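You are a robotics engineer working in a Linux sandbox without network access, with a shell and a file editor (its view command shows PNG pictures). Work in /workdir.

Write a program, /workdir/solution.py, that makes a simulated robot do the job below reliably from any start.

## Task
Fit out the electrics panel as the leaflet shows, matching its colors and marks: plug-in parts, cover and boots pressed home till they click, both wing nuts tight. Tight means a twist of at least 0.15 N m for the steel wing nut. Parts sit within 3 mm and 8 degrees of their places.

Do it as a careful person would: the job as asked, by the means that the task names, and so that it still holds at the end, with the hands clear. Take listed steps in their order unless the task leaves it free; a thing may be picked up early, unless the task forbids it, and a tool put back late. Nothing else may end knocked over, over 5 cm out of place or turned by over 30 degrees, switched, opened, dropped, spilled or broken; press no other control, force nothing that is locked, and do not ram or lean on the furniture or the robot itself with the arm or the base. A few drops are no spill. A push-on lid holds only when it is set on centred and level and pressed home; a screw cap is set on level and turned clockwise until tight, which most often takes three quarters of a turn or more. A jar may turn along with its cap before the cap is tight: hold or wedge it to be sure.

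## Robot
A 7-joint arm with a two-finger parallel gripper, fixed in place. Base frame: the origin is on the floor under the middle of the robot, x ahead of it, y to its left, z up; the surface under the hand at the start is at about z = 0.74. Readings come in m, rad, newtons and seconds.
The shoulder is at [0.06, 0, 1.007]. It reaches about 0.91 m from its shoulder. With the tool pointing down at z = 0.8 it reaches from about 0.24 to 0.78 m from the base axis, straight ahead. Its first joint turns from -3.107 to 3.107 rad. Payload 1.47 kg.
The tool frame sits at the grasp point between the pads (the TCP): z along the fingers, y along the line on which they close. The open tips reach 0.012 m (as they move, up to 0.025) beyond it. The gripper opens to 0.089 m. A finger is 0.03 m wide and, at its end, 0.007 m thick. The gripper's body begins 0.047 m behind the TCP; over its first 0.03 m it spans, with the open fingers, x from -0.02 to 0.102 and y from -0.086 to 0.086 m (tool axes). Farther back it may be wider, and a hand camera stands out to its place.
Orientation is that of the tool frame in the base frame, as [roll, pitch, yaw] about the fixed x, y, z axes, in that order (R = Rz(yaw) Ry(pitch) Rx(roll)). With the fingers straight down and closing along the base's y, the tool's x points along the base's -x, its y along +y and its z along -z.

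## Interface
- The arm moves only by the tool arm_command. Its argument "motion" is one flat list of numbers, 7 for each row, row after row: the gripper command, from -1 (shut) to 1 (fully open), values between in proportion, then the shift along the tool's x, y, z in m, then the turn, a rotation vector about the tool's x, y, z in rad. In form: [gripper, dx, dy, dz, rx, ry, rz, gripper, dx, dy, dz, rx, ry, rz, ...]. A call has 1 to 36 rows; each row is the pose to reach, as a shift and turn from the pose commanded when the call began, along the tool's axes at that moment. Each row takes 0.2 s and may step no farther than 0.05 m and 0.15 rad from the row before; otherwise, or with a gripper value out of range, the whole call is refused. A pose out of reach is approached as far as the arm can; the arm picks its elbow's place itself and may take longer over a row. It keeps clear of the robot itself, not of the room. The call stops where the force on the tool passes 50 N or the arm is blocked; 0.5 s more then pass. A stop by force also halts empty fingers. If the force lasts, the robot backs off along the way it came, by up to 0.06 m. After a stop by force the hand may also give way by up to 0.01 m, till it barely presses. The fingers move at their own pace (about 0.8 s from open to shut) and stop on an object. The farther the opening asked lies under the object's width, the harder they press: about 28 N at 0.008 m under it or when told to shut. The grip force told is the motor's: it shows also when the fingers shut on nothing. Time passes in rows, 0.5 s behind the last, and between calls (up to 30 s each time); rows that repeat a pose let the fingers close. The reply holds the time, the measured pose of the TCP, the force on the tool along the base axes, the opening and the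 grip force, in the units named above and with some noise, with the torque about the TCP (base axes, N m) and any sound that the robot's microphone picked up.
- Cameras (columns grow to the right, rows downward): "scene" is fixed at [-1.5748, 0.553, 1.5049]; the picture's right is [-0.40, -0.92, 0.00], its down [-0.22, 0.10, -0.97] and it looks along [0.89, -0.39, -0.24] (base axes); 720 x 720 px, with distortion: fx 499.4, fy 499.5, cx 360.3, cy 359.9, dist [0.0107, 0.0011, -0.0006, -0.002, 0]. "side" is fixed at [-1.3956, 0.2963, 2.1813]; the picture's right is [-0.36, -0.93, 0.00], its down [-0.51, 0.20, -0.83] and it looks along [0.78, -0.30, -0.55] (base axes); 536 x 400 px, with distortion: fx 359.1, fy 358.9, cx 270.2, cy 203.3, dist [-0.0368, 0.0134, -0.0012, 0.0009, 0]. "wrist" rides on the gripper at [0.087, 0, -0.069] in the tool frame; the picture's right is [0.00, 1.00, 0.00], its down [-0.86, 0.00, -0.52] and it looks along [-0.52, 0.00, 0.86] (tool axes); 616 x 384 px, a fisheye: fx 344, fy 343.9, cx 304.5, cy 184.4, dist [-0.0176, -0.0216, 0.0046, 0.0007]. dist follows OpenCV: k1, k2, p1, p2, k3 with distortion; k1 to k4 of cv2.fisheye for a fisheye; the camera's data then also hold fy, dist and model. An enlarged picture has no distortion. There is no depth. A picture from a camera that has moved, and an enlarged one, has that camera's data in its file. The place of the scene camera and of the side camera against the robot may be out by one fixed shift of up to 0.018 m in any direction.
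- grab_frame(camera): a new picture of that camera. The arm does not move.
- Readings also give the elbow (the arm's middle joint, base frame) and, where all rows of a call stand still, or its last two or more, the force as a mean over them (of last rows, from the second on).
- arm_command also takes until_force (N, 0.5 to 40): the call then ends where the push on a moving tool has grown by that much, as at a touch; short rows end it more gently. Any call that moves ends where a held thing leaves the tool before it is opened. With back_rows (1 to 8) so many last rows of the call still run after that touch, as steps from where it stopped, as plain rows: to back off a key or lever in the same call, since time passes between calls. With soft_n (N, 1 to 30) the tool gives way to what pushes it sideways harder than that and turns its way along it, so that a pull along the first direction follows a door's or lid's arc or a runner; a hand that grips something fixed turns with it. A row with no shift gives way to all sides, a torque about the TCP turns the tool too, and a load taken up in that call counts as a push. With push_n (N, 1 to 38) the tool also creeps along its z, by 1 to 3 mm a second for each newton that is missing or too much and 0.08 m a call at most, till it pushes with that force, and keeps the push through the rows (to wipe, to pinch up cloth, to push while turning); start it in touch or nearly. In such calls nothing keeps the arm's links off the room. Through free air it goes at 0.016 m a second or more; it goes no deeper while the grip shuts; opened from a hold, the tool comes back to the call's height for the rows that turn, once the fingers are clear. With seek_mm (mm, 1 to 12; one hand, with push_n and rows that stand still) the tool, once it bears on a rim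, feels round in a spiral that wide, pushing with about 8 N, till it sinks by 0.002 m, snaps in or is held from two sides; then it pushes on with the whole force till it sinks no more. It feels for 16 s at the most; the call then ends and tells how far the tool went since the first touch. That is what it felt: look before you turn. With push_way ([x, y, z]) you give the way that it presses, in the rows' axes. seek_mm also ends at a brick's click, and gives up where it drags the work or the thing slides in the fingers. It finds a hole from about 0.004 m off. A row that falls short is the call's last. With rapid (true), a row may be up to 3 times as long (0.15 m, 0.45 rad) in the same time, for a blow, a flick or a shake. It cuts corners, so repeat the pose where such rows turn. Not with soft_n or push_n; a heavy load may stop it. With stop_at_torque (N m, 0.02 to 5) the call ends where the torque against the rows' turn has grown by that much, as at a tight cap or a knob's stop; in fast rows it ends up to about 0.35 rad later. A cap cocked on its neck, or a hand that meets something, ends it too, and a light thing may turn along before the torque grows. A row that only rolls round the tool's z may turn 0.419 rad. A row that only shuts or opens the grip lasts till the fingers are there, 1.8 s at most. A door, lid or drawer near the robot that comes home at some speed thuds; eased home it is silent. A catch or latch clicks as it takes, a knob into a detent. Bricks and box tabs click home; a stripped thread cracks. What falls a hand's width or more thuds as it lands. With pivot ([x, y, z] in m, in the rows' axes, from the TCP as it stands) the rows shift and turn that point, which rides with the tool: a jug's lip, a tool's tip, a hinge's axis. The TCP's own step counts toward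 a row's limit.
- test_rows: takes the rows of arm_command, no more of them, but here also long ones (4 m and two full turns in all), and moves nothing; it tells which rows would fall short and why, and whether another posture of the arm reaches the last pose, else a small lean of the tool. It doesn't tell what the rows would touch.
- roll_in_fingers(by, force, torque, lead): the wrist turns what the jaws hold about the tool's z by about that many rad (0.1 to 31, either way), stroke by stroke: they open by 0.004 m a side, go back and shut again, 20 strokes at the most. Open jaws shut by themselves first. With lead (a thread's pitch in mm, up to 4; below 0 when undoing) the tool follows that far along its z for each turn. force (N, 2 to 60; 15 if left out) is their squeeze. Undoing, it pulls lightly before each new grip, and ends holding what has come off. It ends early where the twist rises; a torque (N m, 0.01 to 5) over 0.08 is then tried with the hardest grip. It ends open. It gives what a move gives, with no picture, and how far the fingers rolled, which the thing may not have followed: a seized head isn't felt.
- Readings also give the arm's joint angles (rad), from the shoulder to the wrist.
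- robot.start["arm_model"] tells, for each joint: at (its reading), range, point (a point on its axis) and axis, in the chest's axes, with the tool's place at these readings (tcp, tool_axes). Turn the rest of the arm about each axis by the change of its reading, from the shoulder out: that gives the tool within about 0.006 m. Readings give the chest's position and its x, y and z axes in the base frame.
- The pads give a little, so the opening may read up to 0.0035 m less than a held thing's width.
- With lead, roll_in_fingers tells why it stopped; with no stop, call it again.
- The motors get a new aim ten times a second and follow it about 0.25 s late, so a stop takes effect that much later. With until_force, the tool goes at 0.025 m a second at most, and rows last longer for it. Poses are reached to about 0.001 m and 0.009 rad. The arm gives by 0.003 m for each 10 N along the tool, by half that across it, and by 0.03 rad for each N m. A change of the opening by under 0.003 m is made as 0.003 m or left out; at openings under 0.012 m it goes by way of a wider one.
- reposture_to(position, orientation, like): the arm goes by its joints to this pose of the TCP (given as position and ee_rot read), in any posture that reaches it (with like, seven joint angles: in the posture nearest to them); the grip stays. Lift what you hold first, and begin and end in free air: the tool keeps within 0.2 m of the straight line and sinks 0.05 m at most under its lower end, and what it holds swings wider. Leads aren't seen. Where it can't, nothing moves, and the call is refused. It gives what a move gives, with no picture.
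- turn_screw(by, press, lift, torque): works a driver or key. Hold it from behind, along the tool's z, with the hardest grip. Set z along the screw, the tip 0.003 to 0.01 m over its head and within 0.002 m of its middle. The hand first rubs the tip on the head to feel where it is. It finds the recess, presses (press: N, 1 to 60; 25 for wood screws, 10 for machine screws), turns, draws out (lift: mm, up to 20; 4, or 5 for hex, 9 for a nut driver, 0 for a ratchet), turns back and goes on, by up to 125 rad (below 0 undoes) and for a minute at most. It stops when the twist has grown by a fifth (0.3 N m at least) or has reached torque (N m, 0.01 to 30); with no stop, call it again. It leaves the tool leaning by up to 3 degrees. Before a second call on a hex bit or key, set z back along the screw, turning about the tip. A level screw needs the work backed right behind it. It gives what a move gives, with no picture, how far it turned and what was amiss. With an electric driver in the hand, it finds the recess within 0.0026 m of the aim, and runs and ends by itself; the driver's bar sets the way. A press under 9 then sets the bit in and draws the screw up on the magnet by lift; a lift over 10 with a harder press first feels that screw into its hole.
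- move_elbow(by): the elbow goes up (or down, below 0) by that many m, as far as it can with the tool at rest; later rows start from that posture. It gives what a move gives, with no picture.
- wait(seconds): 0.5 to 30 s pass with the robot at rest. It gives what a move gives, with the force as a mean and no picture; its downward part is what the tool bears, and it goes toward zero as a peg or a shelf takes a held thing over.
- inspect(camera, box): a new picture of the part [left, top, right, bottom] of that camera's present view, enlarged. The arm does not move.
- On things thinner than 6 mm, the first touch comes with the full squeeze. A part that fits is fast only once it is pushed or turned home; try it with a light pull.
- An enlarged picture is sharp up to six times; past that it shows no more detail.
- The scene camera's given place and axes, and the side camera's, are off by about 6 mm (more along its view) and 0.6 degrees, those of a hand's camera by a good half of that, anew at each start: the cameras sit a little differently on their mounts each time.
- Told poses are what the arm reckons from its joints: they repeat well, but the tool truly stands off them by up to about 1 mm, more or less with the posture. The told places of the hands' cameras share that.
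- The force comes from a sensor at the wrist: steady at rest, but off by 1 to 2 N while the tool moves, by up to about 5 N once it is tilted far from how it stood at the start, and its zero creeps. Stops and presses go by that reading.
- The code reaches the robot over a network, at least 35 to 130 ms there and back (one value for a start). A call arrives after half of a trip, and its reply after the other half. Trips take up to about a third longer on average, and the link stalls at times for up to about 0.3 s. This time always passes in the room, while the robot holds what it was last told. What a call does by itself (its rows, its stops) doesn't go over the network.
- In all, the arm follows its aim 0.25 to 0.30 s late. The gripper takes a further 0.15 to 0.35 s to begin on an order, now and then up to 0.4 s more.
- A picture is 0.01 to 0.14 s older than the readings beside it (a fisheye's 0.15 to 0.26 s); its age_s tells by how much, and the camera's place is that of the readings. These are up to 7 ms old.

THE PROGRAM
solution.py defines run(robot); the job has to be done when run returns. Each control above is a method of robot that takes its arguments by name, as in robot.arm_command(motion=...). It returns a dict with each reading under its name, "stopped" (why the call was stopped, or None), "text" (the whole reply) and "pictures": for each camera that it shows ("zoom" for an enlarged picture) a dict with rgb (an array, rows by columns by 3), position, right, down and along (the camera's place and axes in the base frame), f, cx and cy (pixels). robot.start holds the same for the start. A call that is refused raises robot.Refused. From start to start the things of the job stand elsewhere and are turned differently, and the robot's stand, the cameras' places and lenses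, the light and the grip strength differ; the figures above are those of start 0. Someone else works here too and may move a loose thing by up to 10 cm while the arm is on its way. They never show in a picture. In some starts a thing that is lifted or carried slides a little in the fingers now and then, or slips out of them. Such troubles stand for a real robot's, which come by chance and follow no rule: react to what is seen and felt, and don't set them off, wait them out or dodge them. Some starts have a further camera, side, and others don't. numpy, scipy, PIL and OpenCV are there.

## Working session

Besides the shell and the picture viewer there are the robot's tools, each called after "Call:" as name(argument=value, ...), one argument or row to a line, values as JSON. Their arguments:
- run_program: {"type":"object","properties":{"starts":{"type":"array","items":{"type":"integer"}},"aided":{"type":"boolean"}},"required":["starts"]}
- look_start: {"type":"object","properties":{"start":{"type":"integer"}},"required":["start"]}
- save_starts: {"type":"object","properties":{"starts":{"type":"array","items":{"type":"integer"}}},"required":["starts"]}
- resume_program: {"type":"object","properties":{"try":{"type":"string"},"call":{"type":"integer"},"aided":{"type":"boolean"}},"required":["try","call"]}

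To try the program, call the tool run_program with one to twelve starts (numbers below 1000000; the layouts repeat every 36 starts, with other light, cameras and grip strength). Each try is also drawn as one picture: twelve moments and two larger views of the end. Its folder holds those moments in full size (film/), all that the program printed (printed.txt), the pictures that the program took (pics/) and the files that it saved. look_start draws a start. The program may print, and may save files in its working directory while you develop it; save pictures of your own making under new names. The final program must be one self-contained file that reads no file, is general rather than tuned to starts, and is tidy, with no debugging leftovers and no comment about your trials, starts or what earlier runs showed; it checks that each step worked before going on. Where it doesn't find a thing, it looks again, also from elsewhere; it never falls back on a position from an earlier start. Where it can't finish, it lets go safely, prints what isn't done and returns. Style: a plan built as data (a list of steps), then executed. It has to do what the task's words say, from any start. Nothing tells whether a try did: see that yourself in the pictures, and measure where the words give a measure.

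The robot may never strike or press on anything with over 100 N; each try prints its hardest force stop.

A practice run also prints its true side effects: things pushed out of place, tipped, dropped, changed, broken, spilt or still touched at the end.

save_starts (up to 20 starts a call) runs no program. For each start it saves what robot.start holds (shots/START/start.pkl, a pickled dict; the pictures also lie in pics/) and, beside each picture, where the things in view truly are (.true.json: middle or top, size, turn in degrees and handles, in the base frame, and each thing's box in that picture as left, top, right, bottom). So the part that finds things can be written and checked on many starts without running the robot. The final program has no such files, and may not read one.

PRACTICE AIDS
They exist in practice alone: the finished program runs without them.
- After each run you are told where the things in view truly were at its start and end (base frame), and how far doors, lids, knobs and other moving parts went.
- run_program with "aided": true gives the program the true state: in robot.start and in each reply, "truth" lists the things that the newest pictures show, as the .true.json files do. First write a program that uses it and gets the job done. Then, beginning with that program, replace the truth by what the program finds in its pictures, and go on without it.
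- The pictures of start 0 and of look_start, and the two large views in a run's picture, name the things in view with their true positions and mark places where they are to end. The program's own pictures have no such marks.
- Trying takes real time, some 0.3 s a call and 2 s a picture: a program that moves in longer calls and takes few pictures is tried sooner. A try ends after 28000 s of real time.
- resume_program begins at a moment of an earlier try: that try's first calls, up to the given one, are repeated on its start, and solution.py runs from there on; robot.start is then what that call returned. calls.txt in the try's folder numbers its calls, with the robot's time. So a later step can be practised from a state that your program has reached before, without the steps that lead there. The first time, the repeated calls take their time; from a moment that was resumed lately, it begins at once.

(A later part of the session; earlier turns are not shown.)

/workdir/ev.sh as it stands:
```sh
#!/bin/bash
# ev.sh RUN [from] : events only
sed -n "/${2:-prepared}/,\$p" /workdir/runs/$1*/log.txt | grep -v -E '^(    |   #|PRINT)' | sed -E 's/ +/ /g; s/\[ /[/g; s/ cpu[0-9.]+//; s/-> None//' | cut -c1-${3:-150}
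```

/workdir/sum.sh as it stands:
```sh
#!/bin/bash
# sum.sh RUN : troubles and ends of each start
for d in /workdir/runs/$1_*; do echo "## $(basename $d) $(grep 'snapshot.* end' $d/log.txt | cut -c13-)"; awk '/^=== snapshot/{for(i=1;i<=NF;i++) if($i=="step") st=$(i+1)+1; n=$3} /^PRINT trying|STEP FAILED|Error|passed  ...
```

Call:
run_program(
  starts=[152,153,154,158,159,160,162,163,164],
  aided=true,
)

```text
start 152: the program ran to its end; ended at 1514 s after 1160 calls; force stops 0; side effects: none; picture: runs/052_start152/film.png
truly, at the start (base frame, m): battery pad middle [0.063, 0.714, 0.758], turned -42.0 degrees; small battery middle [0.219, 0.619, 0.786], turned 136.0 degrees; hold-down bar middle [0.112, 0.669, 0.758], turned -42.0 degrees; steel wing nut middle [0.074, 0.502, 0.746], turned -55.0 degrees; red terminal boot middle [0.166, 0.513, 0.747], turned -111.0 degrees; steel wing nut middle [0.342, 0.644, 0.746], turned -51.0 degrees; black terminal boot middle [0.353, 0.247, 0.747], turned 71.0 degrees; beige fuse middle [0.332, 0.483, 0.749], turned -38.0 degrees; red fuse middle [0.499, 0.498, 0.743], turned 164.0 degrees; blue fuse middle [0.596, 0.015, 0.743], turned -4.0 degrees; yellow fuse middle [0.286, 0.311, 0.743], turned 41.0 degrees; white fuse middle [0.272, 0.234, 0.743], turned -139.0 degrees; green fuse middle [0.612, 0.165, 0.743], turned 69.0 degrees; relay middle [0.214, 0.348, 0.754], turned -132.0 degrees; relay middle [0.497, 0.028, 0.754], turned -56.0 degrees; relay middle [0.339, 0.181, 0.754], turned 139.0 degrees
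truly, at the end (base frame, m): battery pad middle [0.063, 0.714, 0.758], turned -42.0 degrees; small battery middle [0.219, 0.619, 0.786], turned 136.0 degrees; hold-down bar middle [0.112, 0.669, 0.758], turned -42.0 degrees; steel wing nut middle [0.074, 0.502, 0.746], turned -55.0 degrees; red terminal boot middle [0.166, 0.513, 0.747], turned -111.0 degrees; steel wing nut middle [0.342, 0.644, 0.746], turned -51.0 degrees; black terminal boot middle [0.353, 0.247, 0.747], turned 71.0 degrees; beige fuse middle [0.396, 0.323, 0.769], turned 134.0 degrees; red fuse middle [0.369, 0.35, 0.769], turned 135.0 degrees; blue fuse middle [0.41, 0.309, 0.769], turned 134.0 degrees; yellow fuse middle [0.383, 0.336, 0.769], turned -45.0 degrees; white fuse middle [0.423, 0.296, 0.769], turned 135.0 degrees; green fuse middle [0.356, 0.363, 0.769], turned -45.0 degrees; relay middle [0.411, 0.387, 0.773], turned -45.0 degrees; relay middle [0.379, 0.419, 0.774], turned -45.0 degrees; relay middle [0.443, 0.355, 0.773], turned -45.0 degrees

start 153: the program ran to its end; ended at 1285 s after 897 calls; force stops 0; side effects: none; picture: runs/052_start153/film.png
truly, at the start (base frame, m): battery pad middle [0.501, 0.457, 0.758], turned -97.0 degrees; small battery middle [0.474, 0.231, 0.786], turned -75.0 degrees; hold-down bar middle [0.493, 0.391, 0.758], turned -97.0 degrees; steel wing nut middle [0.263, 0.142, 0.746], turned 33.0 degrees; red terminal boot middle [0.598, 0.167, 0.747], turned -125.0 degrees; steel wing nut middle [0.322, 0.241, 0.746], turned 179.0 degrees; black terminal boot middle [0.362, 0.425, 0.747], turned 83.0 degrees; beige fuse middle [0.503, -0.321, 0.743], turned 83.0 degrees; red fuse middle [0.549, -0.392,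 0.743], turned 80.0 degrees; blue fuse middle [0.377, -0.198, 0.743], turned 110.0 degrees; yellow fuse middle [0.254, 0.032, 0.743], turned -129.0 degrees; white fuse middle [0.639, -0.31, 0.743], turned -140.0 degrees; green fuse middle [0.357, -0.329, 0.743], turned -139.0 degrees; relay middle [0.418, -0.299, 0.754], turned -115.0 degrees; relay middle [0.361, -0.444, 0.754], turned -35.0 degrees; relay middle [0.255, -0.108, 0.754], turned -165.0 degrees
truly, at the end (base frame, m): battery pad middle [0.501, 0.457, 0.758], turned -97.0 degrees; small battery middle [0.474, 0.231, 0.786], turned -75.0 degrees; hold-down bar middle [0.493, 0.391, 0.758], turned -97.0 degrees; steel wing nut middle [0.263, 0.142, 0.746], turned 33.0 degrees; red terminal boot middle [0.598, 0.167, 0.747], turned -125.0 degrees; steel wing nut middle [0.322, 0.241, 0.746], turned 179.0 degrees; black terminal boot middle [0.362, 0.425, 0.747], turned 83.0 degrees; beige fuse middle [0.358, -0.052, 0.769], turned 89.0 degrees; red fuse middle [0.359, -0.014, 0.769], turned -90.0 degrees; blue fuse middle [0.359, -0.071, 0.769], turned 90.0 degrees; yellow fuse middle [0.358, -0.033, 0.769], turned 90.0 degrees; white fuse middle [0.358, -0.09, 0.769], turned 90.0 degrees; green fuse middle [0.358, 0.005, 0.769], turned -90.0 degrees; relay middle [0.414, 0.028, 0.773], turned -90.0 degrees; relay middle [0.414, -0.062, 0.774], turned -90.0 degrees; relay middle [0.414, -0.017, 0.773], turned -90.0 degrees

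start 154: the program ran to its end; ended at 2014 s after 1298 calls; force stops 0; side effects: panel fuse25 on the floor; picture: runs/052_start154/film.png
truly, at the start (base frame, m): battery pad middle [0.13, 0.611, 0.758], turned -47.0 degrees; small battery middle [0.362, 0.599, 0.786], turned 124.0 degrees; hold-down bar middle [0.175, 0.563, 0.758], turned -47.0 degrees; steel wing nut middle [0.16, 0.396, 0.746], turned 161.0 degrees; red terminal boot middle [0.253, 0.76, 0.747], turned 53.0 degrees; steel wing nut middle [0.273, 0.37, 0.746], turned 143.0 degrees; black terminal boot middle [0.208, 0.414, 0.747], turned -45.0 degrees; beige fuse middle [0.339, 0.317, 0.745], turned -150.0 degrees; red fuse middle [0.419, 0.144, 0.743], turned -69.0 degrees; blue fuse middle [0.614, 0.131, 0.743], turned -156.0 degrees; yellow fuse middle [0.412, 0.199, 0.743], turned 40.0 degrees; white fuse middle [0.454, 0.066, 0.743], turned -126.0 degrees; green fuse middle [0.534, -0.008, 0.743], turned 167.0 degrees; relay middle [0.65, 0.342, 0.754], turned -56.0 degrees; relay middle [0.773, 0.255, 0.754], turned -18.0 degrees; relay middle [0.615, -0.072, 0.754], turned -49.0 degrees
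truly, at the end (base frame, m): battery pad middle [0.129, 0.611, 0.758], turned -47.0 degrees; small battery middle [0.362, 0.599, 0.786], turned 124.0 degrees; hold-down bar middle [0.188, 0.549, 0.743], turned -46.0 degrees; steel wing nut middle [0.16, 0.396, 0.746], turned 161.0 degrees; red terminal boot middle [0.253, 0.76, 0.747], turned 53.0 degrees; steel wing nut middle [0.539, 0.185, 0.746], turned -30.0 degrees; black terminal boot middle [0.2, 0.465, 0.747], turned -50.0 degrees; beige fuse middle [0.432, 0.288, 0.769], turned 134.0 degrees; red fuse middle [0.405, 0.314, 0.769], turned -45.0 degrees; blue fuse middle [0.445, 0.274, 0.769], turned 135.0 degrees; yellow fuse middle [0.418, 0.301, 0.769], turned -46.0 degrees; white fuse middle [-0.149, 0.323, 0.003], turned -122.0 degrees; green fuse middle [0.391, 0.328, 0.769], turned -46.0 degrees; relay middle [0.478, 0.32, 0.773], turned -45.0 degrees; relay middle [0.446, 0.351, 0.773], turned -45.0 degrees; relay middle [0.414, 0.383, 0.773], turned -45.0 degrees

start 158: the program ran to its end; ended at 2158 s after 1434 calls; force stops 1, the hardest at 50 N; side effects: none; picture: runs/052_start158/film.png
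truly, at the start (base frame, m): battery pad middle [0.024, 0.786, 0.758], turned -36.0 degrees; small battery middle [0.091, 0.578, 0.786], turned -105.0 degrees; hold-down bar middle [0.077, 0.747, 0.758], turned -36.0 degrees; steel wing nut middle [-0.131, 0.689, 0.746], turned -173.0 degrees; red terminal boot middle [0.328, 0.617, 0.747], turned 6.0 degrees; steel wing nut middle [0.055, 0.474, 0.746], turned 40.0 degrees; black terminal boot middle [-0.059, 0.534, 0.747], turned 55.0 degrees; beige fuse middle [0.43, 0.363, 0.743], turned -65.0 degrees; red fuse middle [0.432, 0.444, 0.749], turned 72.0 degrees; blue fuse middle [0.378, 0.229, 0.743], turned 177.0 degrees; yellow fuse middle [0.396, 0.317, 0.743], turned -159.0 degrees; white fuse middle [0.226, 0.382, 0.749], turned -41.0 degrees; green fuse middle [0.477, 0.045, 0.743], turned 48.0 degrees; relay middle [0.487, 0.201, 0.754], turned -73.0 degrees; relay middle [0.569, 0.27, 0.754], turned 135.0 degrees; relay middle [0.421, 0.188, 0.754], turned 39.0 degrees
truly, at the end (base frame, m): battery pad middle [0.218, 0.518, 0.749], turned 134.0 degrees; small battery middle [0.218, 0.518, 0.798], turned -45.0 degrees; hold-down bar middle [0.219, 0.517, 0.84], turned -45.0 degrees; steel wing nut middle [0.267, 0.567, 0.851], turned 30.0 degrees; red terminal boot middle [0.259, 0.532, 0.844], turned 136.0 degrees; steel wing nut middle [0.168, 0.468, 0.851], turned 19.0 degrees; black terminal boot middle [0.205, 0.478, 0.844], turned 138.0 degrees; beige fuse middle [0.29, 0.358, 0.769], turned 134.0 degrees; red fuse middle [0.263, 0.385, 0.769], turned -46.0 degrees; blue fuse middle [0.304, 0.345, 0.769], turned 134.0 degrees; yellow fuse middle [0.277, 0.372, 0.769], turned 134.0 degrees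; white fuse middle [0.317, 0.331, 0.769], turned 135.0 degrees; green fuse middle [0.25, 0.399, 0.769], turned -46.0 degrees; relay middle [0.305, 0.422, 0.773], turned -45.0 degrees; relay middle [0.273, 0.454, 0.773], turned -45.0 degrees; relay middle [0.337, 0.39, 0.773], turned -45.0 degrees

start 159: the program ran to its end; ended at 2277 s after 1564 calls; force stops 0; side effects: none; picture: runs/052_start159/film.png
truly, at the start (base frame, m): battery pad middle [0.114, 0.625, 0.758], turned -43.0 degrees; small battery middle [0.24, 0.479, 0.786], turned 166.0 degrees; hold-down bar middle [0.163, 0.58, 0.758], turned -43.0 degrees; steel wing nut middle [0.119, 0.376, 0.746], turned 53.0 degrees; red terminal boot middle [0.27, 0.227, 0.747], turned -160.0 degrees; steel wing nut middle [0.175, 0.33, 0.746], turned -38.0 degrees; black terminal boot middle [0.367, 0.549, 0.747], turned -37.0 degrees; beige fuse middle [0.488, 0.134, 0.743], turned -28.0 degrees; red fuse middle [0.449, 0.322, 0.749], turned -179.0 degrees; blue fuse middle [0.317, 0.214, 0.743], turned 130.0 degrees; yellow fuse middle [0.664, 0.248, 0.743], turned 147.0 degrees; white fuse middle [0.43, 0.007, 0.743], turned 10.0 degrees; green fuse middle [0.371, 0.071, 0.743], turned -127.0 degrees; relay middle [0.535, 0.399, 0.754], turned -130.0 degrees; relay middle [0.615, 0.267, 0.754], turned 127.0 degrees; relay middle [0.745, 0.143, 0.754], turned -140.0 degrees
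truly, at the end (base frame, m): battery pad middle [0.359, 0.376, 0.749], turned -45.0 degrees; small battery middle [0.36, 0.376, 0.798], turned -45.0 degrees; hold-down bar middle [0.359, 0.376, 0.84], turned -45.0 degrees; steel wing nut middle [0.31, 0.327, 0.851], turned -7.0 degrees; red terminal boot middle [0.401, 0.39, 0.844], turned -72.0 degrees; steel wing nut middle [0.409, 0.426, 0.851], turned 15.0 degrees; black terminal boot middle [0.347, 0.336, 0.844], turned 122.0 degrees; beige fuse middle [0.432, 0.217, 0.769], turned -45.0 degrees; red fuse middle [0.405, 0.244, 0.769], turned 135.0 degrees; blue fuse middle [0.445, 0.203, 0.769], turned -45.0 degrees; yellow fuse middle [0.418, 0.23, 0.769], turned -45.0 degrees; white fuse middle [0.459, 0.19, 0.769], turned -45.0 degrees; green fuse middle [0.391, 0.257, 0.769], turned -46.0 degrees; relay middle [0.446, 0.281, 0.773], turned -45.0 degrees; relay middle [0.478, 0.249, 0.773], turned -45.0 degrees; relay middle [0.414, 0.313, 0.773], turned -45.0 degrees

start 160: the program ran to its end; ended at 2008 s after 1427 calls; force stops 0; side effects: none; picture: runs/052_start160/film.png
truly, at the start (base frame, m): battery pad middle [0.1, 0.708, 0.758], turned -39.0 degrees; small battery middle [0.197, 0.563, 0.786], turned 83.0 degrees; hold-down bar middle [0.151, 0.667, 0.758], turned -39.0 degrees; steel wing nut middle [0.121, 0.399, 0.746], turned 131.0 degrees; red terminal boot middle [0.157, 0.461, 0.747], turned -75.0 degrees; steel wing nut middle [0.15, 0.321, 0.746], turned 112.0 degrees; black terminal boot middle [0.171, 0.358, 0.747], turned -60.0 degrees; beige fuse middle [0.274, 0.477, 0.749], turned -32.0 degrees; red fuse middle [0.293, 0.362, 0.749], turned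 -131.0 degrees; blue fuse middle [0.551, 0.261, 0.743], turned -70.0 degrees; yellow fuse middle [0.282, 0.31, 0.749], turned -123.0 degrees; white fuse middle [0.298, 0.236, 0.743], turned 149.0 degrees; green fuse middle [0.706, -0.01, 0.743], turned -77.0 degrees; relay middle [0.202, 0.289, 0.754], turned -157.0 degrees; relay middle [0.403, 0.048, 0.754], turned 73.0 degrees; relay middle [0.598, 0.057, 0.754], turned 28.0 degrees
truly, at the end (base frame, m): battery pad middle [0.289, 0.446, 0.749], turned -45.0 degrees; small battery middle [0.29, 0.447, 0.798], turned -45.0 degrees; hold-down bar middle [0.288, 0.447, 0.84], turned -45.0 degrees; steel wing nut middle [0.338, 0.496, 0.851], turned 30.0 degrees; red terminal boot middle [0.33, 0.46, 0.844], turned 49.0 degrees; steel wing nut middle [0.239, 0.397, 0.851], turned 7.0 degrees; black terminal boot middle [0.276, 0.406, 0.844], turned 82.0 degrees; beige fuse middle [0.36, 0.287, 0.769], turned 134.0 degrees; red fuse middle [0.334, 0.314, 0.769], turned 135.0 degrees; yellow fuse middle [0.347, 0.301, 0.769], turned 134.0 degrees; green fuse middle [0.32, 0.327, 0.769], turned 134.0 degrees; relay middle [0.407, 0.32, 0.773], turned -45.0 degrees; relay middle [0.344, 0.383, 0.773], turned -45.0 degrees; relay middle [0.375, 0.351, 0.773], turned -46.0 degrees; flasher middle [0.439, 0.288, 0.776], turned -45.0 degrees; ignition unit middle [0.438, 0.379, 0.772], turned -45.0 degrees

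start 162: the program ran to its end; ended at 2368 s after 1505 calls; force stops 0; side effects: none; picture: runs/052_start162/film.png
truly, at the start (base frame, m): battery pad middle [0.221, 0.636, 0.758], turned -62.0 degrees; small battery middle [0.267, 0.415, 0.786], turned -16.0 degrees; hold-down bar middle [0.252, 0.577, 0.758], turned -62.0 degrees; steel wing nut middle [0.225, 0.281, 0.746], turned 148.0 degrees; red terminal boot middle [0.089, 0.569, 0.747], turned 38.0 degrees; steel wing nut middle [0.155, 0.368, 0.746], turned 60.0 degrees; black terminal boot middle [0.115, 0.411, 0.747], turned -96.0 degrees; beige fuse middle [0.71, 0.196, 0.743], turned -88.0 degrees; red fuse middle [0.323, 0.276, 0.749], turned -96.0 degrees; blue fuse middle [0.637, -0.161, 0.743], turned -108.0 degrees; yellow fuse middle [0.611, 0.018, 0.743], turned -145.0 degrees; white fuse middle [0.588, 0.211, 0.749], turned -41.0 degrees; relay middle [0.753, 0.334, 0.754], turned 71.0 degrees; relay middle [0.602, 0.074, 0.754], turned -46.0 degrees; relay middle [0.633, 0.29, 0.754], turned 75.0 degrees; flasher middle [0.558, 0.129, 0.755], turned -110.0 degrees
truly, at the end (base frame, m): battery pad middle [0.395, 0.34, 0.749], turned 135.0 degrees; small battery middle [0.394, 0.34, 0.798], turned -45.0 degrees; hold-down bar middle [0.394, 0.341, 0.84], turned -45.0 degrees; steel wing nut middle [0.444, 0.39, 0.851], turned -30.0 degrees; red terminal boot middle [0.435, 0.353, 0.844], turned 120.0 degrees; steel wing nut middle [0.345, 0.291, 0.851], turned -4.0 degrees; black terminal boot middle [0.381, 0.3, 0.844], turned -44.0 degrees; beige fuse middle [0.467, 0.182, 0.769], turned -45.0 degrees; red fuse middle [0.44, 0.208, 0.769], turned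 -46.0 degrees; blue fuse middle [0.48, 0.168, 0.769], turned 136.0 degrees; yellow fuse middle [0.454, 0.195, 0.769], turned -44.0 degrees; white fuse middle [0.494, 0.155, 0.769], turned -45.0 degrees; green fuse middle [0.426, 0.221, 0.769], turned -46.0 degrees; relay middle [0.482, 0.245, 0.773], turned -45.0 degrees; relay middle [0.513, 0.214, 0.773], turned -45.0 degrees; relay middle [0.45, 0.277, 0.773], turned -45.0 degrees

start 163: the program ran to its end; ended at 2231 s after 1544 calls; force stops 1, the hardest at 50 N; side effects: none; picture: runs/052_start163/film.png
truly, at the start (base frame, m): battery pad middle [0.195, 0.649, 0.758], turned -50.0 degrees; small battery middle [0.3, 0.527, 0.786], turned 98.0 degrees; hold-down bar middle [0.237, 0.598, 0.758], turned -50.0 degrees; steel wing nut middle [0.011, 0.586, 0.746], turned 104.0 degrees; red terminal boot middle [0.209, 0.402, 0.747], turned -15.0 degrees; steel wing nut middle [0.249, 0.24, 0.746], turned 101.0 degrees; black terminal boot middle [0.152, 0.369, 0.747], turned 9.0 degrees; beige fuse middle [0.409, 0.029, 0.743], turned -78.0 degrees; relay middle [0.258, 0.319, 0.754], turned -114.0 degrees; relay middle [0.771, 0.102, 0.754], turned -172.0 degrees; relay middle [0.355, 0.136, 0.754], turned 72.0 degrees; flasher middle [0.517, 0.081, 0.755], turned 135.0 degrees; ignition unit middle [0.643, 0.285, 0.754], turned -168.0 degrees; fuse cover middle [0.738, -0.001, 0.752], turned -74.0 degrees; pad rest middle [0.21, 0.63, 0.747], turned -50.0 degrees
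truly, at the end (base frame, m): battery pad middle [0.36, 0.376, 0.749], turned -45.0 degrees; small battery middle [0.359, 0.376, 0.798], turned -45.0 degrees; hold-down bar middle [0.359, 0.376, 0.84], turned 135.0 degrees; steel wing nut middle [0.31, 0.327, 0.851], turned -4.0 degrees; red terminal boot middle [0.399, 0.389, 0.844], turned 98.0 degrees; steel wing nut middle [0.409, 0.426, 0.851], turned 15.0 degrees; black terminal boot middle [0.346, 0.335, 0.844], turned 58.0 degrees; beige fuse middle [0.432, 0.217, 0.769], turned -45.0 degrees; red fuse middle [0.405, 0.244, 0.769], turned 134.0 degrees; blue fuse middle [0.444, 0.203, 0.769], turned 136.0 degrees; yellow fuse middle [0.418, 0.23, 0.769], turned -45.0 degrees; white fuse middle [0.458, 0.189, 0.769], turned 135.0 degrees; green fuse middle [0.391, 0.257, 0.769], turned -46.0 degrees; relay middle [0.478, 0.249, 0.773], turned -45.0 degrees; relay middle [0.415, 0.312, 0.773], turned -45.0 degrees; relay middle [0.446, 0.281, 0.773], turned -45.0 degrees

start 164: the program ran to its end; ended at 2017 s after 1390 calls; force stops 0; side effects: none; picture: runs/052_start164/film.png
truly, at the start (base frame, m): battery pad middle [0.157, 0.727, 0.758], turned -16.0 degrees; small battery middle [0.034, 0.574, 0.786], turned 60.0 degrees; hold-down bar middle [0.22, 0.709, 0.758], turned -16.0 degrees; steel wing nut middle [0.256, 0.619, 0.746], turned -122.0 degrees; red terminal boot middle [0.214, 0.42, 0.747], turned -6.0 degrees; steel wing nut middle [0.419, 0.614, 0.746], turned 150.0 degrees; black terminal boot middle [0.394, 0.196, 0.747], turned 36.0 degrees; beige fuse middle [0.591, 0.429, 0.743], turned -155.0 degrees; red fuse middle [0.463, 0.419, 0.749],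 turned -78.0 degrees; blue fuse middle [0.441, 0.18, 0.743], turned 52.0 degrees; yellow fuse middle [0.563, 0.202, 0.743], turned -126.0 degrees; white fuse middle [0.648, 0.372, 0.743], turned 72.0 degrees; green fuse middle [0.741, 0.091, 0.743], turned -141.0 degrees; relay middle [0.293, 0.261, 0.754], turned 156.0 degrees; relay middle [0.609, 0.117, 0.754], turned -5.0 degrees; relay middle [0.536, 0.149, 0.754], turned -33.0 degrees
truly, at the end (base frame, m): battery pad middle [0.361, 0.447, 0.749], turned 135.0 degrees; small battery middle [0.36, 0.447, 0.798], turned -45.0 degrees; hold-down bar middle [0.359, 0.447, 0.84], turned -45.0 degrees; steel wing nut middle [0.31, 0.397, 0.851], turned -10.0 degrees; red terminal boot middle [0.4, 0.461, 0.844], turned 56.0 degrees; steel wing nut middle [0.409, 0.496, 0.851], turned 15.0 degrees; black terminal boot middle [0.347, 0.406, 0.844], turned 89.0 degrees; beige fuse middle [0.431, 0.287, 0.769], turned -45.0 degrees; red fuse middle [0.405, 0.314, 0.769], turned -44.0 degrees; blue fuse middle [0.445, 0.274, 0.769], turned -45.0 degrees; yellow fuse middle [0.418, 0.301, 0.769], turned -46.0 degrees; white fuse middle [0.459, 0.261, 0.769], turned -45.0 degrees; green fuse middle [0.391, 0.328, 0.769], turned -45.0 degrees; relay middle [0.446, 0.351, 0.773], turned -45.0 degrees; relay middle [0.478, 0.32, 0.773], turned -45.0 degrees; relay middle [0.414, 0.383, 0.773], turned -45.0 degrees
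```

```bash
cd /workdir; ./sum.sh 052
```

```text
## 052_start152  1155 end t 1514 real 1285 cpu 140 MB 483
  s8 (from 560): the yellow fuse is not where it was
  s8 (from 560): the yellow fuse does not go in
  s12 (from 990): there is no way to grip the cover
  s12 (from 990): there is no way to grip the cover
  s12 (from 990): there is no way to grip the cover
  s12 (from 990): there is no way to grip the cover
  s12 (from 990): STEP FAILED 12 cover it went wrong 4 times
## 052_start153  891 end t 1285 real 1094 cpu 119 MB 324
  s12 (from 756): the arm fell short (stopped in row 3: the held thing left the tool; the commanded pose is now the measured one)
  s12 (from 756): there is no way to grip the cover
  s12 (from 756): the cover does not come into the right grip
  s12 (from 756): there is no way to grip the cover
  s12 (from 756): STEP FAILED 12 cover it went wrong 4 times
## 052_start154  1294 end t 2014 real 2148 cpu 648 MB 363
  s2 (from 181): the relay does not stand in its seat
  s3 (from 237): the relay does not stand in its seat
  s5 (from 364): the flasher is not in the fingers
  s5 (from 364): the flasher does not go in
  s5 (from 364): the flasher does not go in
  s6 (from 566): the green fuse is not where it was
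  s9 (from 861): the arm fell short (the held thing left the tool; the commanded pose is now the measured one)
  s11 (from 1075): the arm fell short (the held thing left the tool; the commanded pose is now the measured one)
  s11 #1098  heard: thud
  s11 (from 1075): something is in the way of the fingers at the white fuse
  s11 (from 1075): something is in the way of the fingers at the white fuse
  s11 (from 1075): something is in the way of the fingers at the white fuse
  s11 (from 1075): STEP FAILED 11 white fuse it went wrong 4 times
## 052_start158  1427 end t 2158 real 1988 cpu 159 MB 321
  s1 (from 110): the ignition unit is not where it was
  s3 #259 FORCE STOP heard: snap
  s11 (from 770): the white fuse does not go in
## 052_start159  1551 end t 2277 real 2174 cpu 257 MB 461
  s0 #137  heard: thud
  s0 (from 107): the arm fell short (the held thing left the tool; the commanded pose is now the measured one)
  s5 (from 385): the flasher does not go in
  s16 (from 1145): the wing nut is not in the fingers
## 052_start160  1418 end t 2008 real 1836 cpu 134 MB 333
## 052_start162  1499 end t 2368 real 2264 cpu 304 MB 319
  s7 (from 442): the red fuse is not where it was
  s12 (from 887): the cover does not stand in its seat
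## 052_start163  1534 end t 2231 real 2109 cpu 245 MB 495
  s7 #671 FORCE STOP heard: snap
  s23 (from 1487): there is no free way
## 052_start164  1382 end t 2017 real 1807 cpu 140 MB 325
```

```bash
cd /workdir; for r in 052_start152 052_start153 052_start162; do echo "## $r"; ./ev.sh $r 'after step 11' 170 | sed '/after step 12/q' | grep -v '^next_move.*drag' | head -42; done
```

```text
## 052_start152
=== snapshot 990 after step 11 white fuse t 1296 real 1101 cpu 110 MB 483
examine(cover) -> 0.36 p[-149.8 -316.9 -9.6] r[0.1 0.1 0.2]
aside TROUBLE there is no way to grip the cover
next_move TROUBLE there is no way to grip the cover
recover() 
examine(cover) -> 0.37 p[-150. -316.7 -9.6] r[0.1 0.1 0.2]
search(cover) -> [7]
examine(cover) -> 0.31 p[-149.9 -302.7 -9.5] r[0.1 0.1 0.2]
examine(cover) -> 0.36 p[-150.5 -256.2 -9.6] r[0.1 0.1 0.2]
examine(cover) -> 0.20 p[-149.2 -313.9 -8.6] r[0.1 0.1 0.9]
overlook() -> [10]
examine(cover) -> 0.35 p[-150. -256.3 -9.7] r[0.1 0.1 0.2]
aside TROUBLE there is no way to grip the cover
next_move TROUBLE there is no way to grip the cover
recover() 
examine(cover) -> 0.35 p[-150.2 -256.2 -9.6] r[0.1 0.1 0.2]
search(cover) -> [7]
overlook() -> [10]
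examine(cover) -> 0.37 p[-150.5 -256.1 -9.6] r[0.1 0.1 0.2]
aside TROUBLE there is no way to grip the cover
next_move TROUBLE there is no way to grip the cover
recover() 
examine(cover) -> 0.36 p[-150.1 -255.9 -9.3] r[0.1 0.1 0.2]
search(cover) -> [7]
overlook() -> [10]
aside TROUBLE there is no way to grip the cover
next_move TROUBLE there is no way to grip the cover
recover() 
STEP FAILED 12 cover it went wrong 4 times
recover() 
=== snapshot 1155 end t 1514 real 1285 cpu 140 MB 483
## 052_start153
=== snapshot 756 after step 11 white fuse t 1055 real 912 cpu 80 MB 324
examine(cover) -> 0.77 p[149.2 -122.9 -0.1] r[0.1 -0. 9.8]
next_move(cover) -> move 0.3 w34 -> L0 p[-62. -59.5 18. ] r[0. 0. 0.]
take(cover)  pick L0
bring TROUBLE the arm fell short (stopped in row 3: the held thing left the tool; the commanded pose is now the measured one)
recover() 
examine(cover) -> 0.54 p[118.2 -125.2 12.2] r[81.3 89.9 79.9]
aside TROUBLE there is no way to grip the cover
next_move TROUBLE there is no way to grip the cover
recover() 
examine(cover) -> 0.64 p[118.7 -125.2 16.8] r[80.9 89.9 79.9]
aside(cover) -> drag L20u p[142.9 -89.7 25.1] r[180. -20.1 90. ] g62 way [11. -20. -0.]
drag(cover) 
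examine(cover) -> 0.59 p[146. -127.4 16.8] r[-98.8 89.9 79.9]
aside(cover) -> drag L0 p[109.4 -144.1 24.7] r[180. -0.1 90. ] g0 way [20. 11. 0.]
drag(cover) 
examine(cover) -> 0.63 p[144.4 -124.5 16.8] r[79.5 89.9 79.9]
aside(cover) -> drag L0 p[176.5 -48.1 24.9] r[179.9 -0. 165. ] g0 way [-6. -22. -0.]
drag(cover) 
examine(cover) -> 0.76 p[137.4 -143.5 16.8] r[79.2 89.9 79.9]
aside(cover) -> drag L0 p[180.3 -125.4 24.7] r[-179.9 0.1 -60. ] g0 way [-20. -11. -0.]
drag(cover) 
examine(cover) -> 0.69 p[124.7 -146.4 16.8] r[75.7 89.9 79.9]
aside(cover) -> drag L0 p[136.4 -224.5 24.6] r[179.9 0. 180. ] g0 way [0. 23. 0.]
drag(cover) 
examine(cover) -> 0.73 p[125.4 -126.7 16.8] r[76.5 89.9 79.9]
aside(cover) -> drag L0 p[109.6 -133.8 24.7] r[180. -0.1 90. ] g0 way [22. 6. 0.]
drag(cover) 
examine(cover) -> 0.61 p[144.8 -124.4 13. ] r[78.7 89.9 79.9]
recover() 
examine(cover) -> 0.77 p[144.6 -124.6 16.8] r[78.7 89.9 79.9]
aside(cover) -> drag L0 p[187.4 -155.5 24.7] r[179.9 0.1 -135. ] g0 way [-16. 16. 0.]
drag(cover) 
examine(cover) -> 0.61 p[133.7 -120.9 13. ] r[83.6 89.9 79.9]
aside TROUBLE there is no way to grip the cover
next_move TROUBLE there is no way to grip the cover
recover() 
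STEP FAILED 12 cover it went wrong 4 times
recover() 
=== snapshot 891 end t 1285 real 1094 cpu 119 MB 324
## 052_start162
=== snapshot 887 after step 11 white fuse t 1301 real 1138 cpu 153 MB 319
examine(cover) -> 0.72 p[175. -361.4 -0.4] r[-0. -0.1 108. ]
next_move(cover) -> move 2.0 w34 -> L40u p[-62. -59.5 18. ] r[0. 0. 180.]
take(cover)  pick L40u
bring() -> p[-62. -59.5 17. ] r[0. 0. -179.9] in-hand change p[0. 0. 0.] r[0. 0. 0.]
lower() -> 9.24
press TROUBLE the cover does not stand in its seat
recover() 
examine(cover) -> 0.26 p[-56.4 -62.2 26.1] r[0.1 0. 0.4]
search(cover) -> [10]
examine(cover) -> 0.16 p[-240.7 -201.4 -0.2] r[0.1 0. -0.1]
examine(cover) -> 0.30 p[-148.7 -301.9 -9.4] r[0.1 0. 0.2]
overlook() -> [10]
examine(cover) -> 0.31 p[-56.4 -61.8 26.1] r[0.1 0. 0. ]
examine(cover) -> 0.16 p[-242.1 -231.6 -3.4] r[0.1 0. 0. ]
examine(cover) -> 0.19 p[-240.2 20.9 0. ] r[0.1 0. 0.1]
next_move(cover) -> move 1.4 w34 -> L0 p[-62. -59.5 18. ] r[0. 0. 180.]
take(cover)  pick L0
bring() -> p[-62.5 -59.7 17. ] r[0. 0. 179.9] in-hand change p[0.1 -0. 0.1] r[-0. -0. -0.]
lower() -> 2.81
press(cover) -> True
=== snapshot 1022 after step 12 cover t 1578 real 1451 cpu 264 MB 319
```

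```bash
cd /workdir; sed -n '/after step 10/,$p' runs/052_start154/log.txt | sed -E 's/ +/ /g; s/\[ /[/g; s/ cpu[0-9.]+//' | cut -c1-175 | head -40;  ./ev.sh 052_start154 'after step 10' 150 | sed -n '10,60p'
```

```text
=== snapshot 1075 after step 10 blue fuse t 1477 real 1376 cpu 204 MB 356
 #1076 t1479 rep p[-76.8 -328.4 240.4] F[0. -0.7 -0.6] M[0.05 -0.01 -0.01] g12.0 
 #1079 t1483 rep p[-103.9 -215.1 240.2] F[0.1 -0.6 -0.4] M[0.04 -0.02 0.01] g12.0 
examine(rack) -> 0.69 p[-135.6 -283.6 1.9] r[-0.2 0.4 4.1]
 #1082 t1486 rep p[-190.9 -238.8 133.8] F[0.1 -0.2 -0.9] M[-0.03 0.01 0.01] g12.0 
 #1085 t1489 rep p[-202.8 -252.7 134.6] F[-0.1 -0.4 -0.4] M[0.04 -0.04 0. ] g12.0 
examine(white fuse) -> 0.74 p[-206.7 -241.1 4.8] r[90.4 0.1 99.4] TRUE[0.4 -1.7 0.7] tilt90
next_move(white fuse) -> move 1.2 w19 -> L0 p[-67.2 -109.3 28.5] r[90. 0. -45.]
 #1088 t1493 arm2 p[-202.8 -252.1 134.3] F[0.1 -0.3 -0.2] M[0.01 -0.02 0.01] g27.9 
 #1089 t1496 rep p[-196.9 -239.5 61.5] F[0.2 -0.5 -0.3] M[0.03 -0.01 0.01] g27.9 
 #1092 t1498 arm1 p[-197.8 -239.6 53.4] F[-0.1 -0.2 -0.5] M[-0.01 -0.04 0.01] g27.9 
 #1093 t1500 arm6 {'until_force': 6} p[-196.7 -240.6 27.4] F[0. -0.2 0.3] M[-0.01 -0.02 0. ] g27.9 stopped in row 6: FORCE 
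 #1094 t1501 arm2 p[-196.7 -240.6 27.6] F[-0.2 -0.1 0.2] M[0.01 -0.02 0.01] g18.9 
 #1095 t1502 arm3 p[-197.6 -240. 62.3] F[0. -0.6 -0.3] M[0.06 -0.04 0. ] g18.9 
take(white fuse) -> None pick L0
 #1096 t1503 arm1 p[-197.1 -239.6 92.7] F[-0.6 -0.5 -0.4] M[0.02 -0.11 0. ] g18.9 
 #1097 t1505 rep p[-152.3 -206. 93.5] F[-0.9 1.3 -0.2] M[-0.16 -0.14 0.01] g8.1 the held thing left the tool 
bring TROUBLE the arm fell short (the held thing left the tool; the commanded pose is now the measured one)
PRINT trying again: the arm fell short (the held thing left the tool; the commanded pose is now the measured one)
 #1098 t1506 arm3 p[-154.3 -207.8 128.6] F[0. -0.3 -0.4] M[0. -0.02 0.01] g8.1 heard: thud
recover() -> None
 #1099 t1508 rep p[-72.9 -328.1 239.4] F[-0.1 -0.3 -0.5] M[-0.01 -0.04 0. ] g8.1 
 #1102 t1512 rep p[-100.1 -214.7 239.8] F[0.3 -0.1 -0.8] M[-0.04 0. -0.01] g8.1 
examine(rack) -> 0.69 p[-135.5 -283.6 1.9] r[-0.2 0.4 4.1]
 #1105 t1515 rep p[-190.9 -238.7 133.8] F[-0.1 -0.3 -0.1] M[-0.01 -0.03 0. ] g8.1 
 #1108 t1518 rep p[-203.1 -253.2 134.3] F[0.1 -0.5 -0.5] M[0.05 -0.01 0.01] g8.1 
examine(white fuse) -> 0.05 p[-206.6 -241.6 4.8] r[90.4 0.1 99.5] TRUE[-603.1 255.6 -739.3] tilt90
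 #1111 t1526 rep p[-155.7 -233.5 375.7] F[0. -0.1 -0.2] M[-0.03 -0.03 0.01] g8.1 
 #1114 t1531 rep p[-127.1 -185.8 375. ] F[0.1 -0.1 -0.6] M[0. -0.03 0.01] g8.1 
search(white fuse) -> [13]
 #1117 t1566 rep p[-210.3 -268. 361.4] F[0. -0.2 -0.8] M[0. -0.04 0.01] g8.1 
 #1120 t1571 rep p[-176.5 -223.8 360.9] F[0.2 0.1 -0.9] M[-0.03 -0.03 0.01] g8.1 
search(white fuse) -> [12]
 #1123 t1604 rep p[-4.7 -345.6 396.5] F[-0.2 0.1 -0.3] M[-0.04 -0.08 -0.01] g8.1 
 #1126 t1606 rep p[-157.2 -396.5 425.7] F[0.2 0.3 -0.1] M[-0.07 0. -0.01] g8.1 
 #1129 t1610 rep p[-167.7 -190.2 425.8] F[0.3 0.1 -0.2] M[-0.05 0. 0. ] g8.1 
 #1132 t1612 rep p[78.3 -199. 425.9] F[0.6 0.4 -0.5] M[-0.07 0.02 -0.02] g8.1 
 #1135 t1615 rep p[74.7 3.9 426.2] F[0.5 0. -0.7] M[-0.01 -0.01 0.03] g8.1 
 #1138 t1619 rep p[-174.2 6. 425.6] F[0.2 0.2 -0.6] M[-0.04 -0.04 0. ] g8.1 
 #1141 t1621 rep p[-170.7 199.8 425.8] F[0.5 0.4 -0.3] M[-0.08 0.03 0. ] g8.1 
search(white fuse) -> [13]
search(white fuse) -> [12]
overlook() -> [10]
examine(white fuse) -> 0.29 p[31.4 306.2 9.4] r[-0.4 -0.2 -91.7] TRUE[-379.1 -296.4 -750.2] tilt90
examine(white fuse) -> 0.50 p[-148.1 -364.5 9.7] r[24.6 -14.1 85.7] TRUE[-731.3 302.5 -746.7] tilt90
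aside(white fuse) -> drag L20u p[-125.7 -340.6 27.3] r[179.6 -20.2 -89.9] g62 way [6. -22. 0.]
next_move(white fuse) -> drag L20u p[-125.7 -340.6 27.3] r[179.6 -20.2 -89.9] g62 way [6. -22. 0.]
drag(white fuse) 
examine(white fuse) -> 0.39 p[-147.5 -372.7 10.6] r[32. 41.4 115.6] TRUE[-735.2 306.2 -746.8] tilt90
aside(white fuse) -> drag L0 p[-142.1 -370.1 44. ] r[179.6 -0.2 -90. ] g0 way [-20. 0. 0.]
next_move(white fuse) -> drag L0 p[-142.1 -370.1 44. ] r[179.6 -0.2 -90. ] g0 way [-20. 0. 0.]
drag(white fuse) 
examine(white fuse) -> 0.05 p[-167.1 -373.5 11.9] r[121.9 89.6 -154. ] TRUE[-721.2 320.5 -746.2] tilt90
search(white fuse) -> [7]
overlook() -> [10]
examine(white fuse) -> 0.51 p[21.9 306.8 9.5] r[28. -21.2 167.7] TRUE[-372. -291.6 -749.9] tilt90
aside(white fuse) -> drag L0 p[18.4 312.9 42.6] r[179.8 0.4 -0. ] g0 way [-0. -35. 0.]
next_move(white fuse) -> drag L0 p[18.4 312.9 42.6] r[179.8 0.4 -0. ] g0 way [-0. -35. 0.]
drag(white fuse) 
examine(white fuse) -> 0.36 p[19.8 285.7 1.4] r[90.4 0.2 87.7] TRUE[-387.6 -275.6 -739.3] tilt90
next_move(white fuse) -> move 4.6 w19 -> L0 p[73.9 -30. 48.5] r[90. 0. 135.]
take TROUBLE something is in the way of the fingers at the white fuse
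recover() 
examine(rack) -> 0.69 p[-135.2 -283.7 1.9] r[-0.2 0.4 4. ]
examine(white fuse) -> 0.38 p[19.8 284.9 1.4] r[90.4 0.2 88.7] TRUE[-388.2 -275.1 -739.3] tilt90
next_move(white fuse) -> move 5.0 w19 -> L0 p[73.9 -30. 48.5] r[90. 0. 135.]
take TROUBLE something is in the way of the fingers at the white fuse
recover() 
examine(rack) -> 0.67 p[-135.1 -283.7 1.9] r[-0.2 0.4 4. ]
examine(white fuse) -> 0.38 p[20.1 286.1 1.4] r[90.4 0.2 88.6] TRUE[-387.5 -276.2 -739.3] tilt90
next_move(white fuse) -> move 5.1 w19 -> L0 p[73.9 -30. 48.5] r[90. 0. 135.]
take TROUBLE something is in the way of the fingers at the white fuse
recover() 
STEP FAILED 11 white fuse it went wrong 4 times
recover() 
=== snapshot 1294 end t 2014 real 2148 cpu 648 MB 363
```

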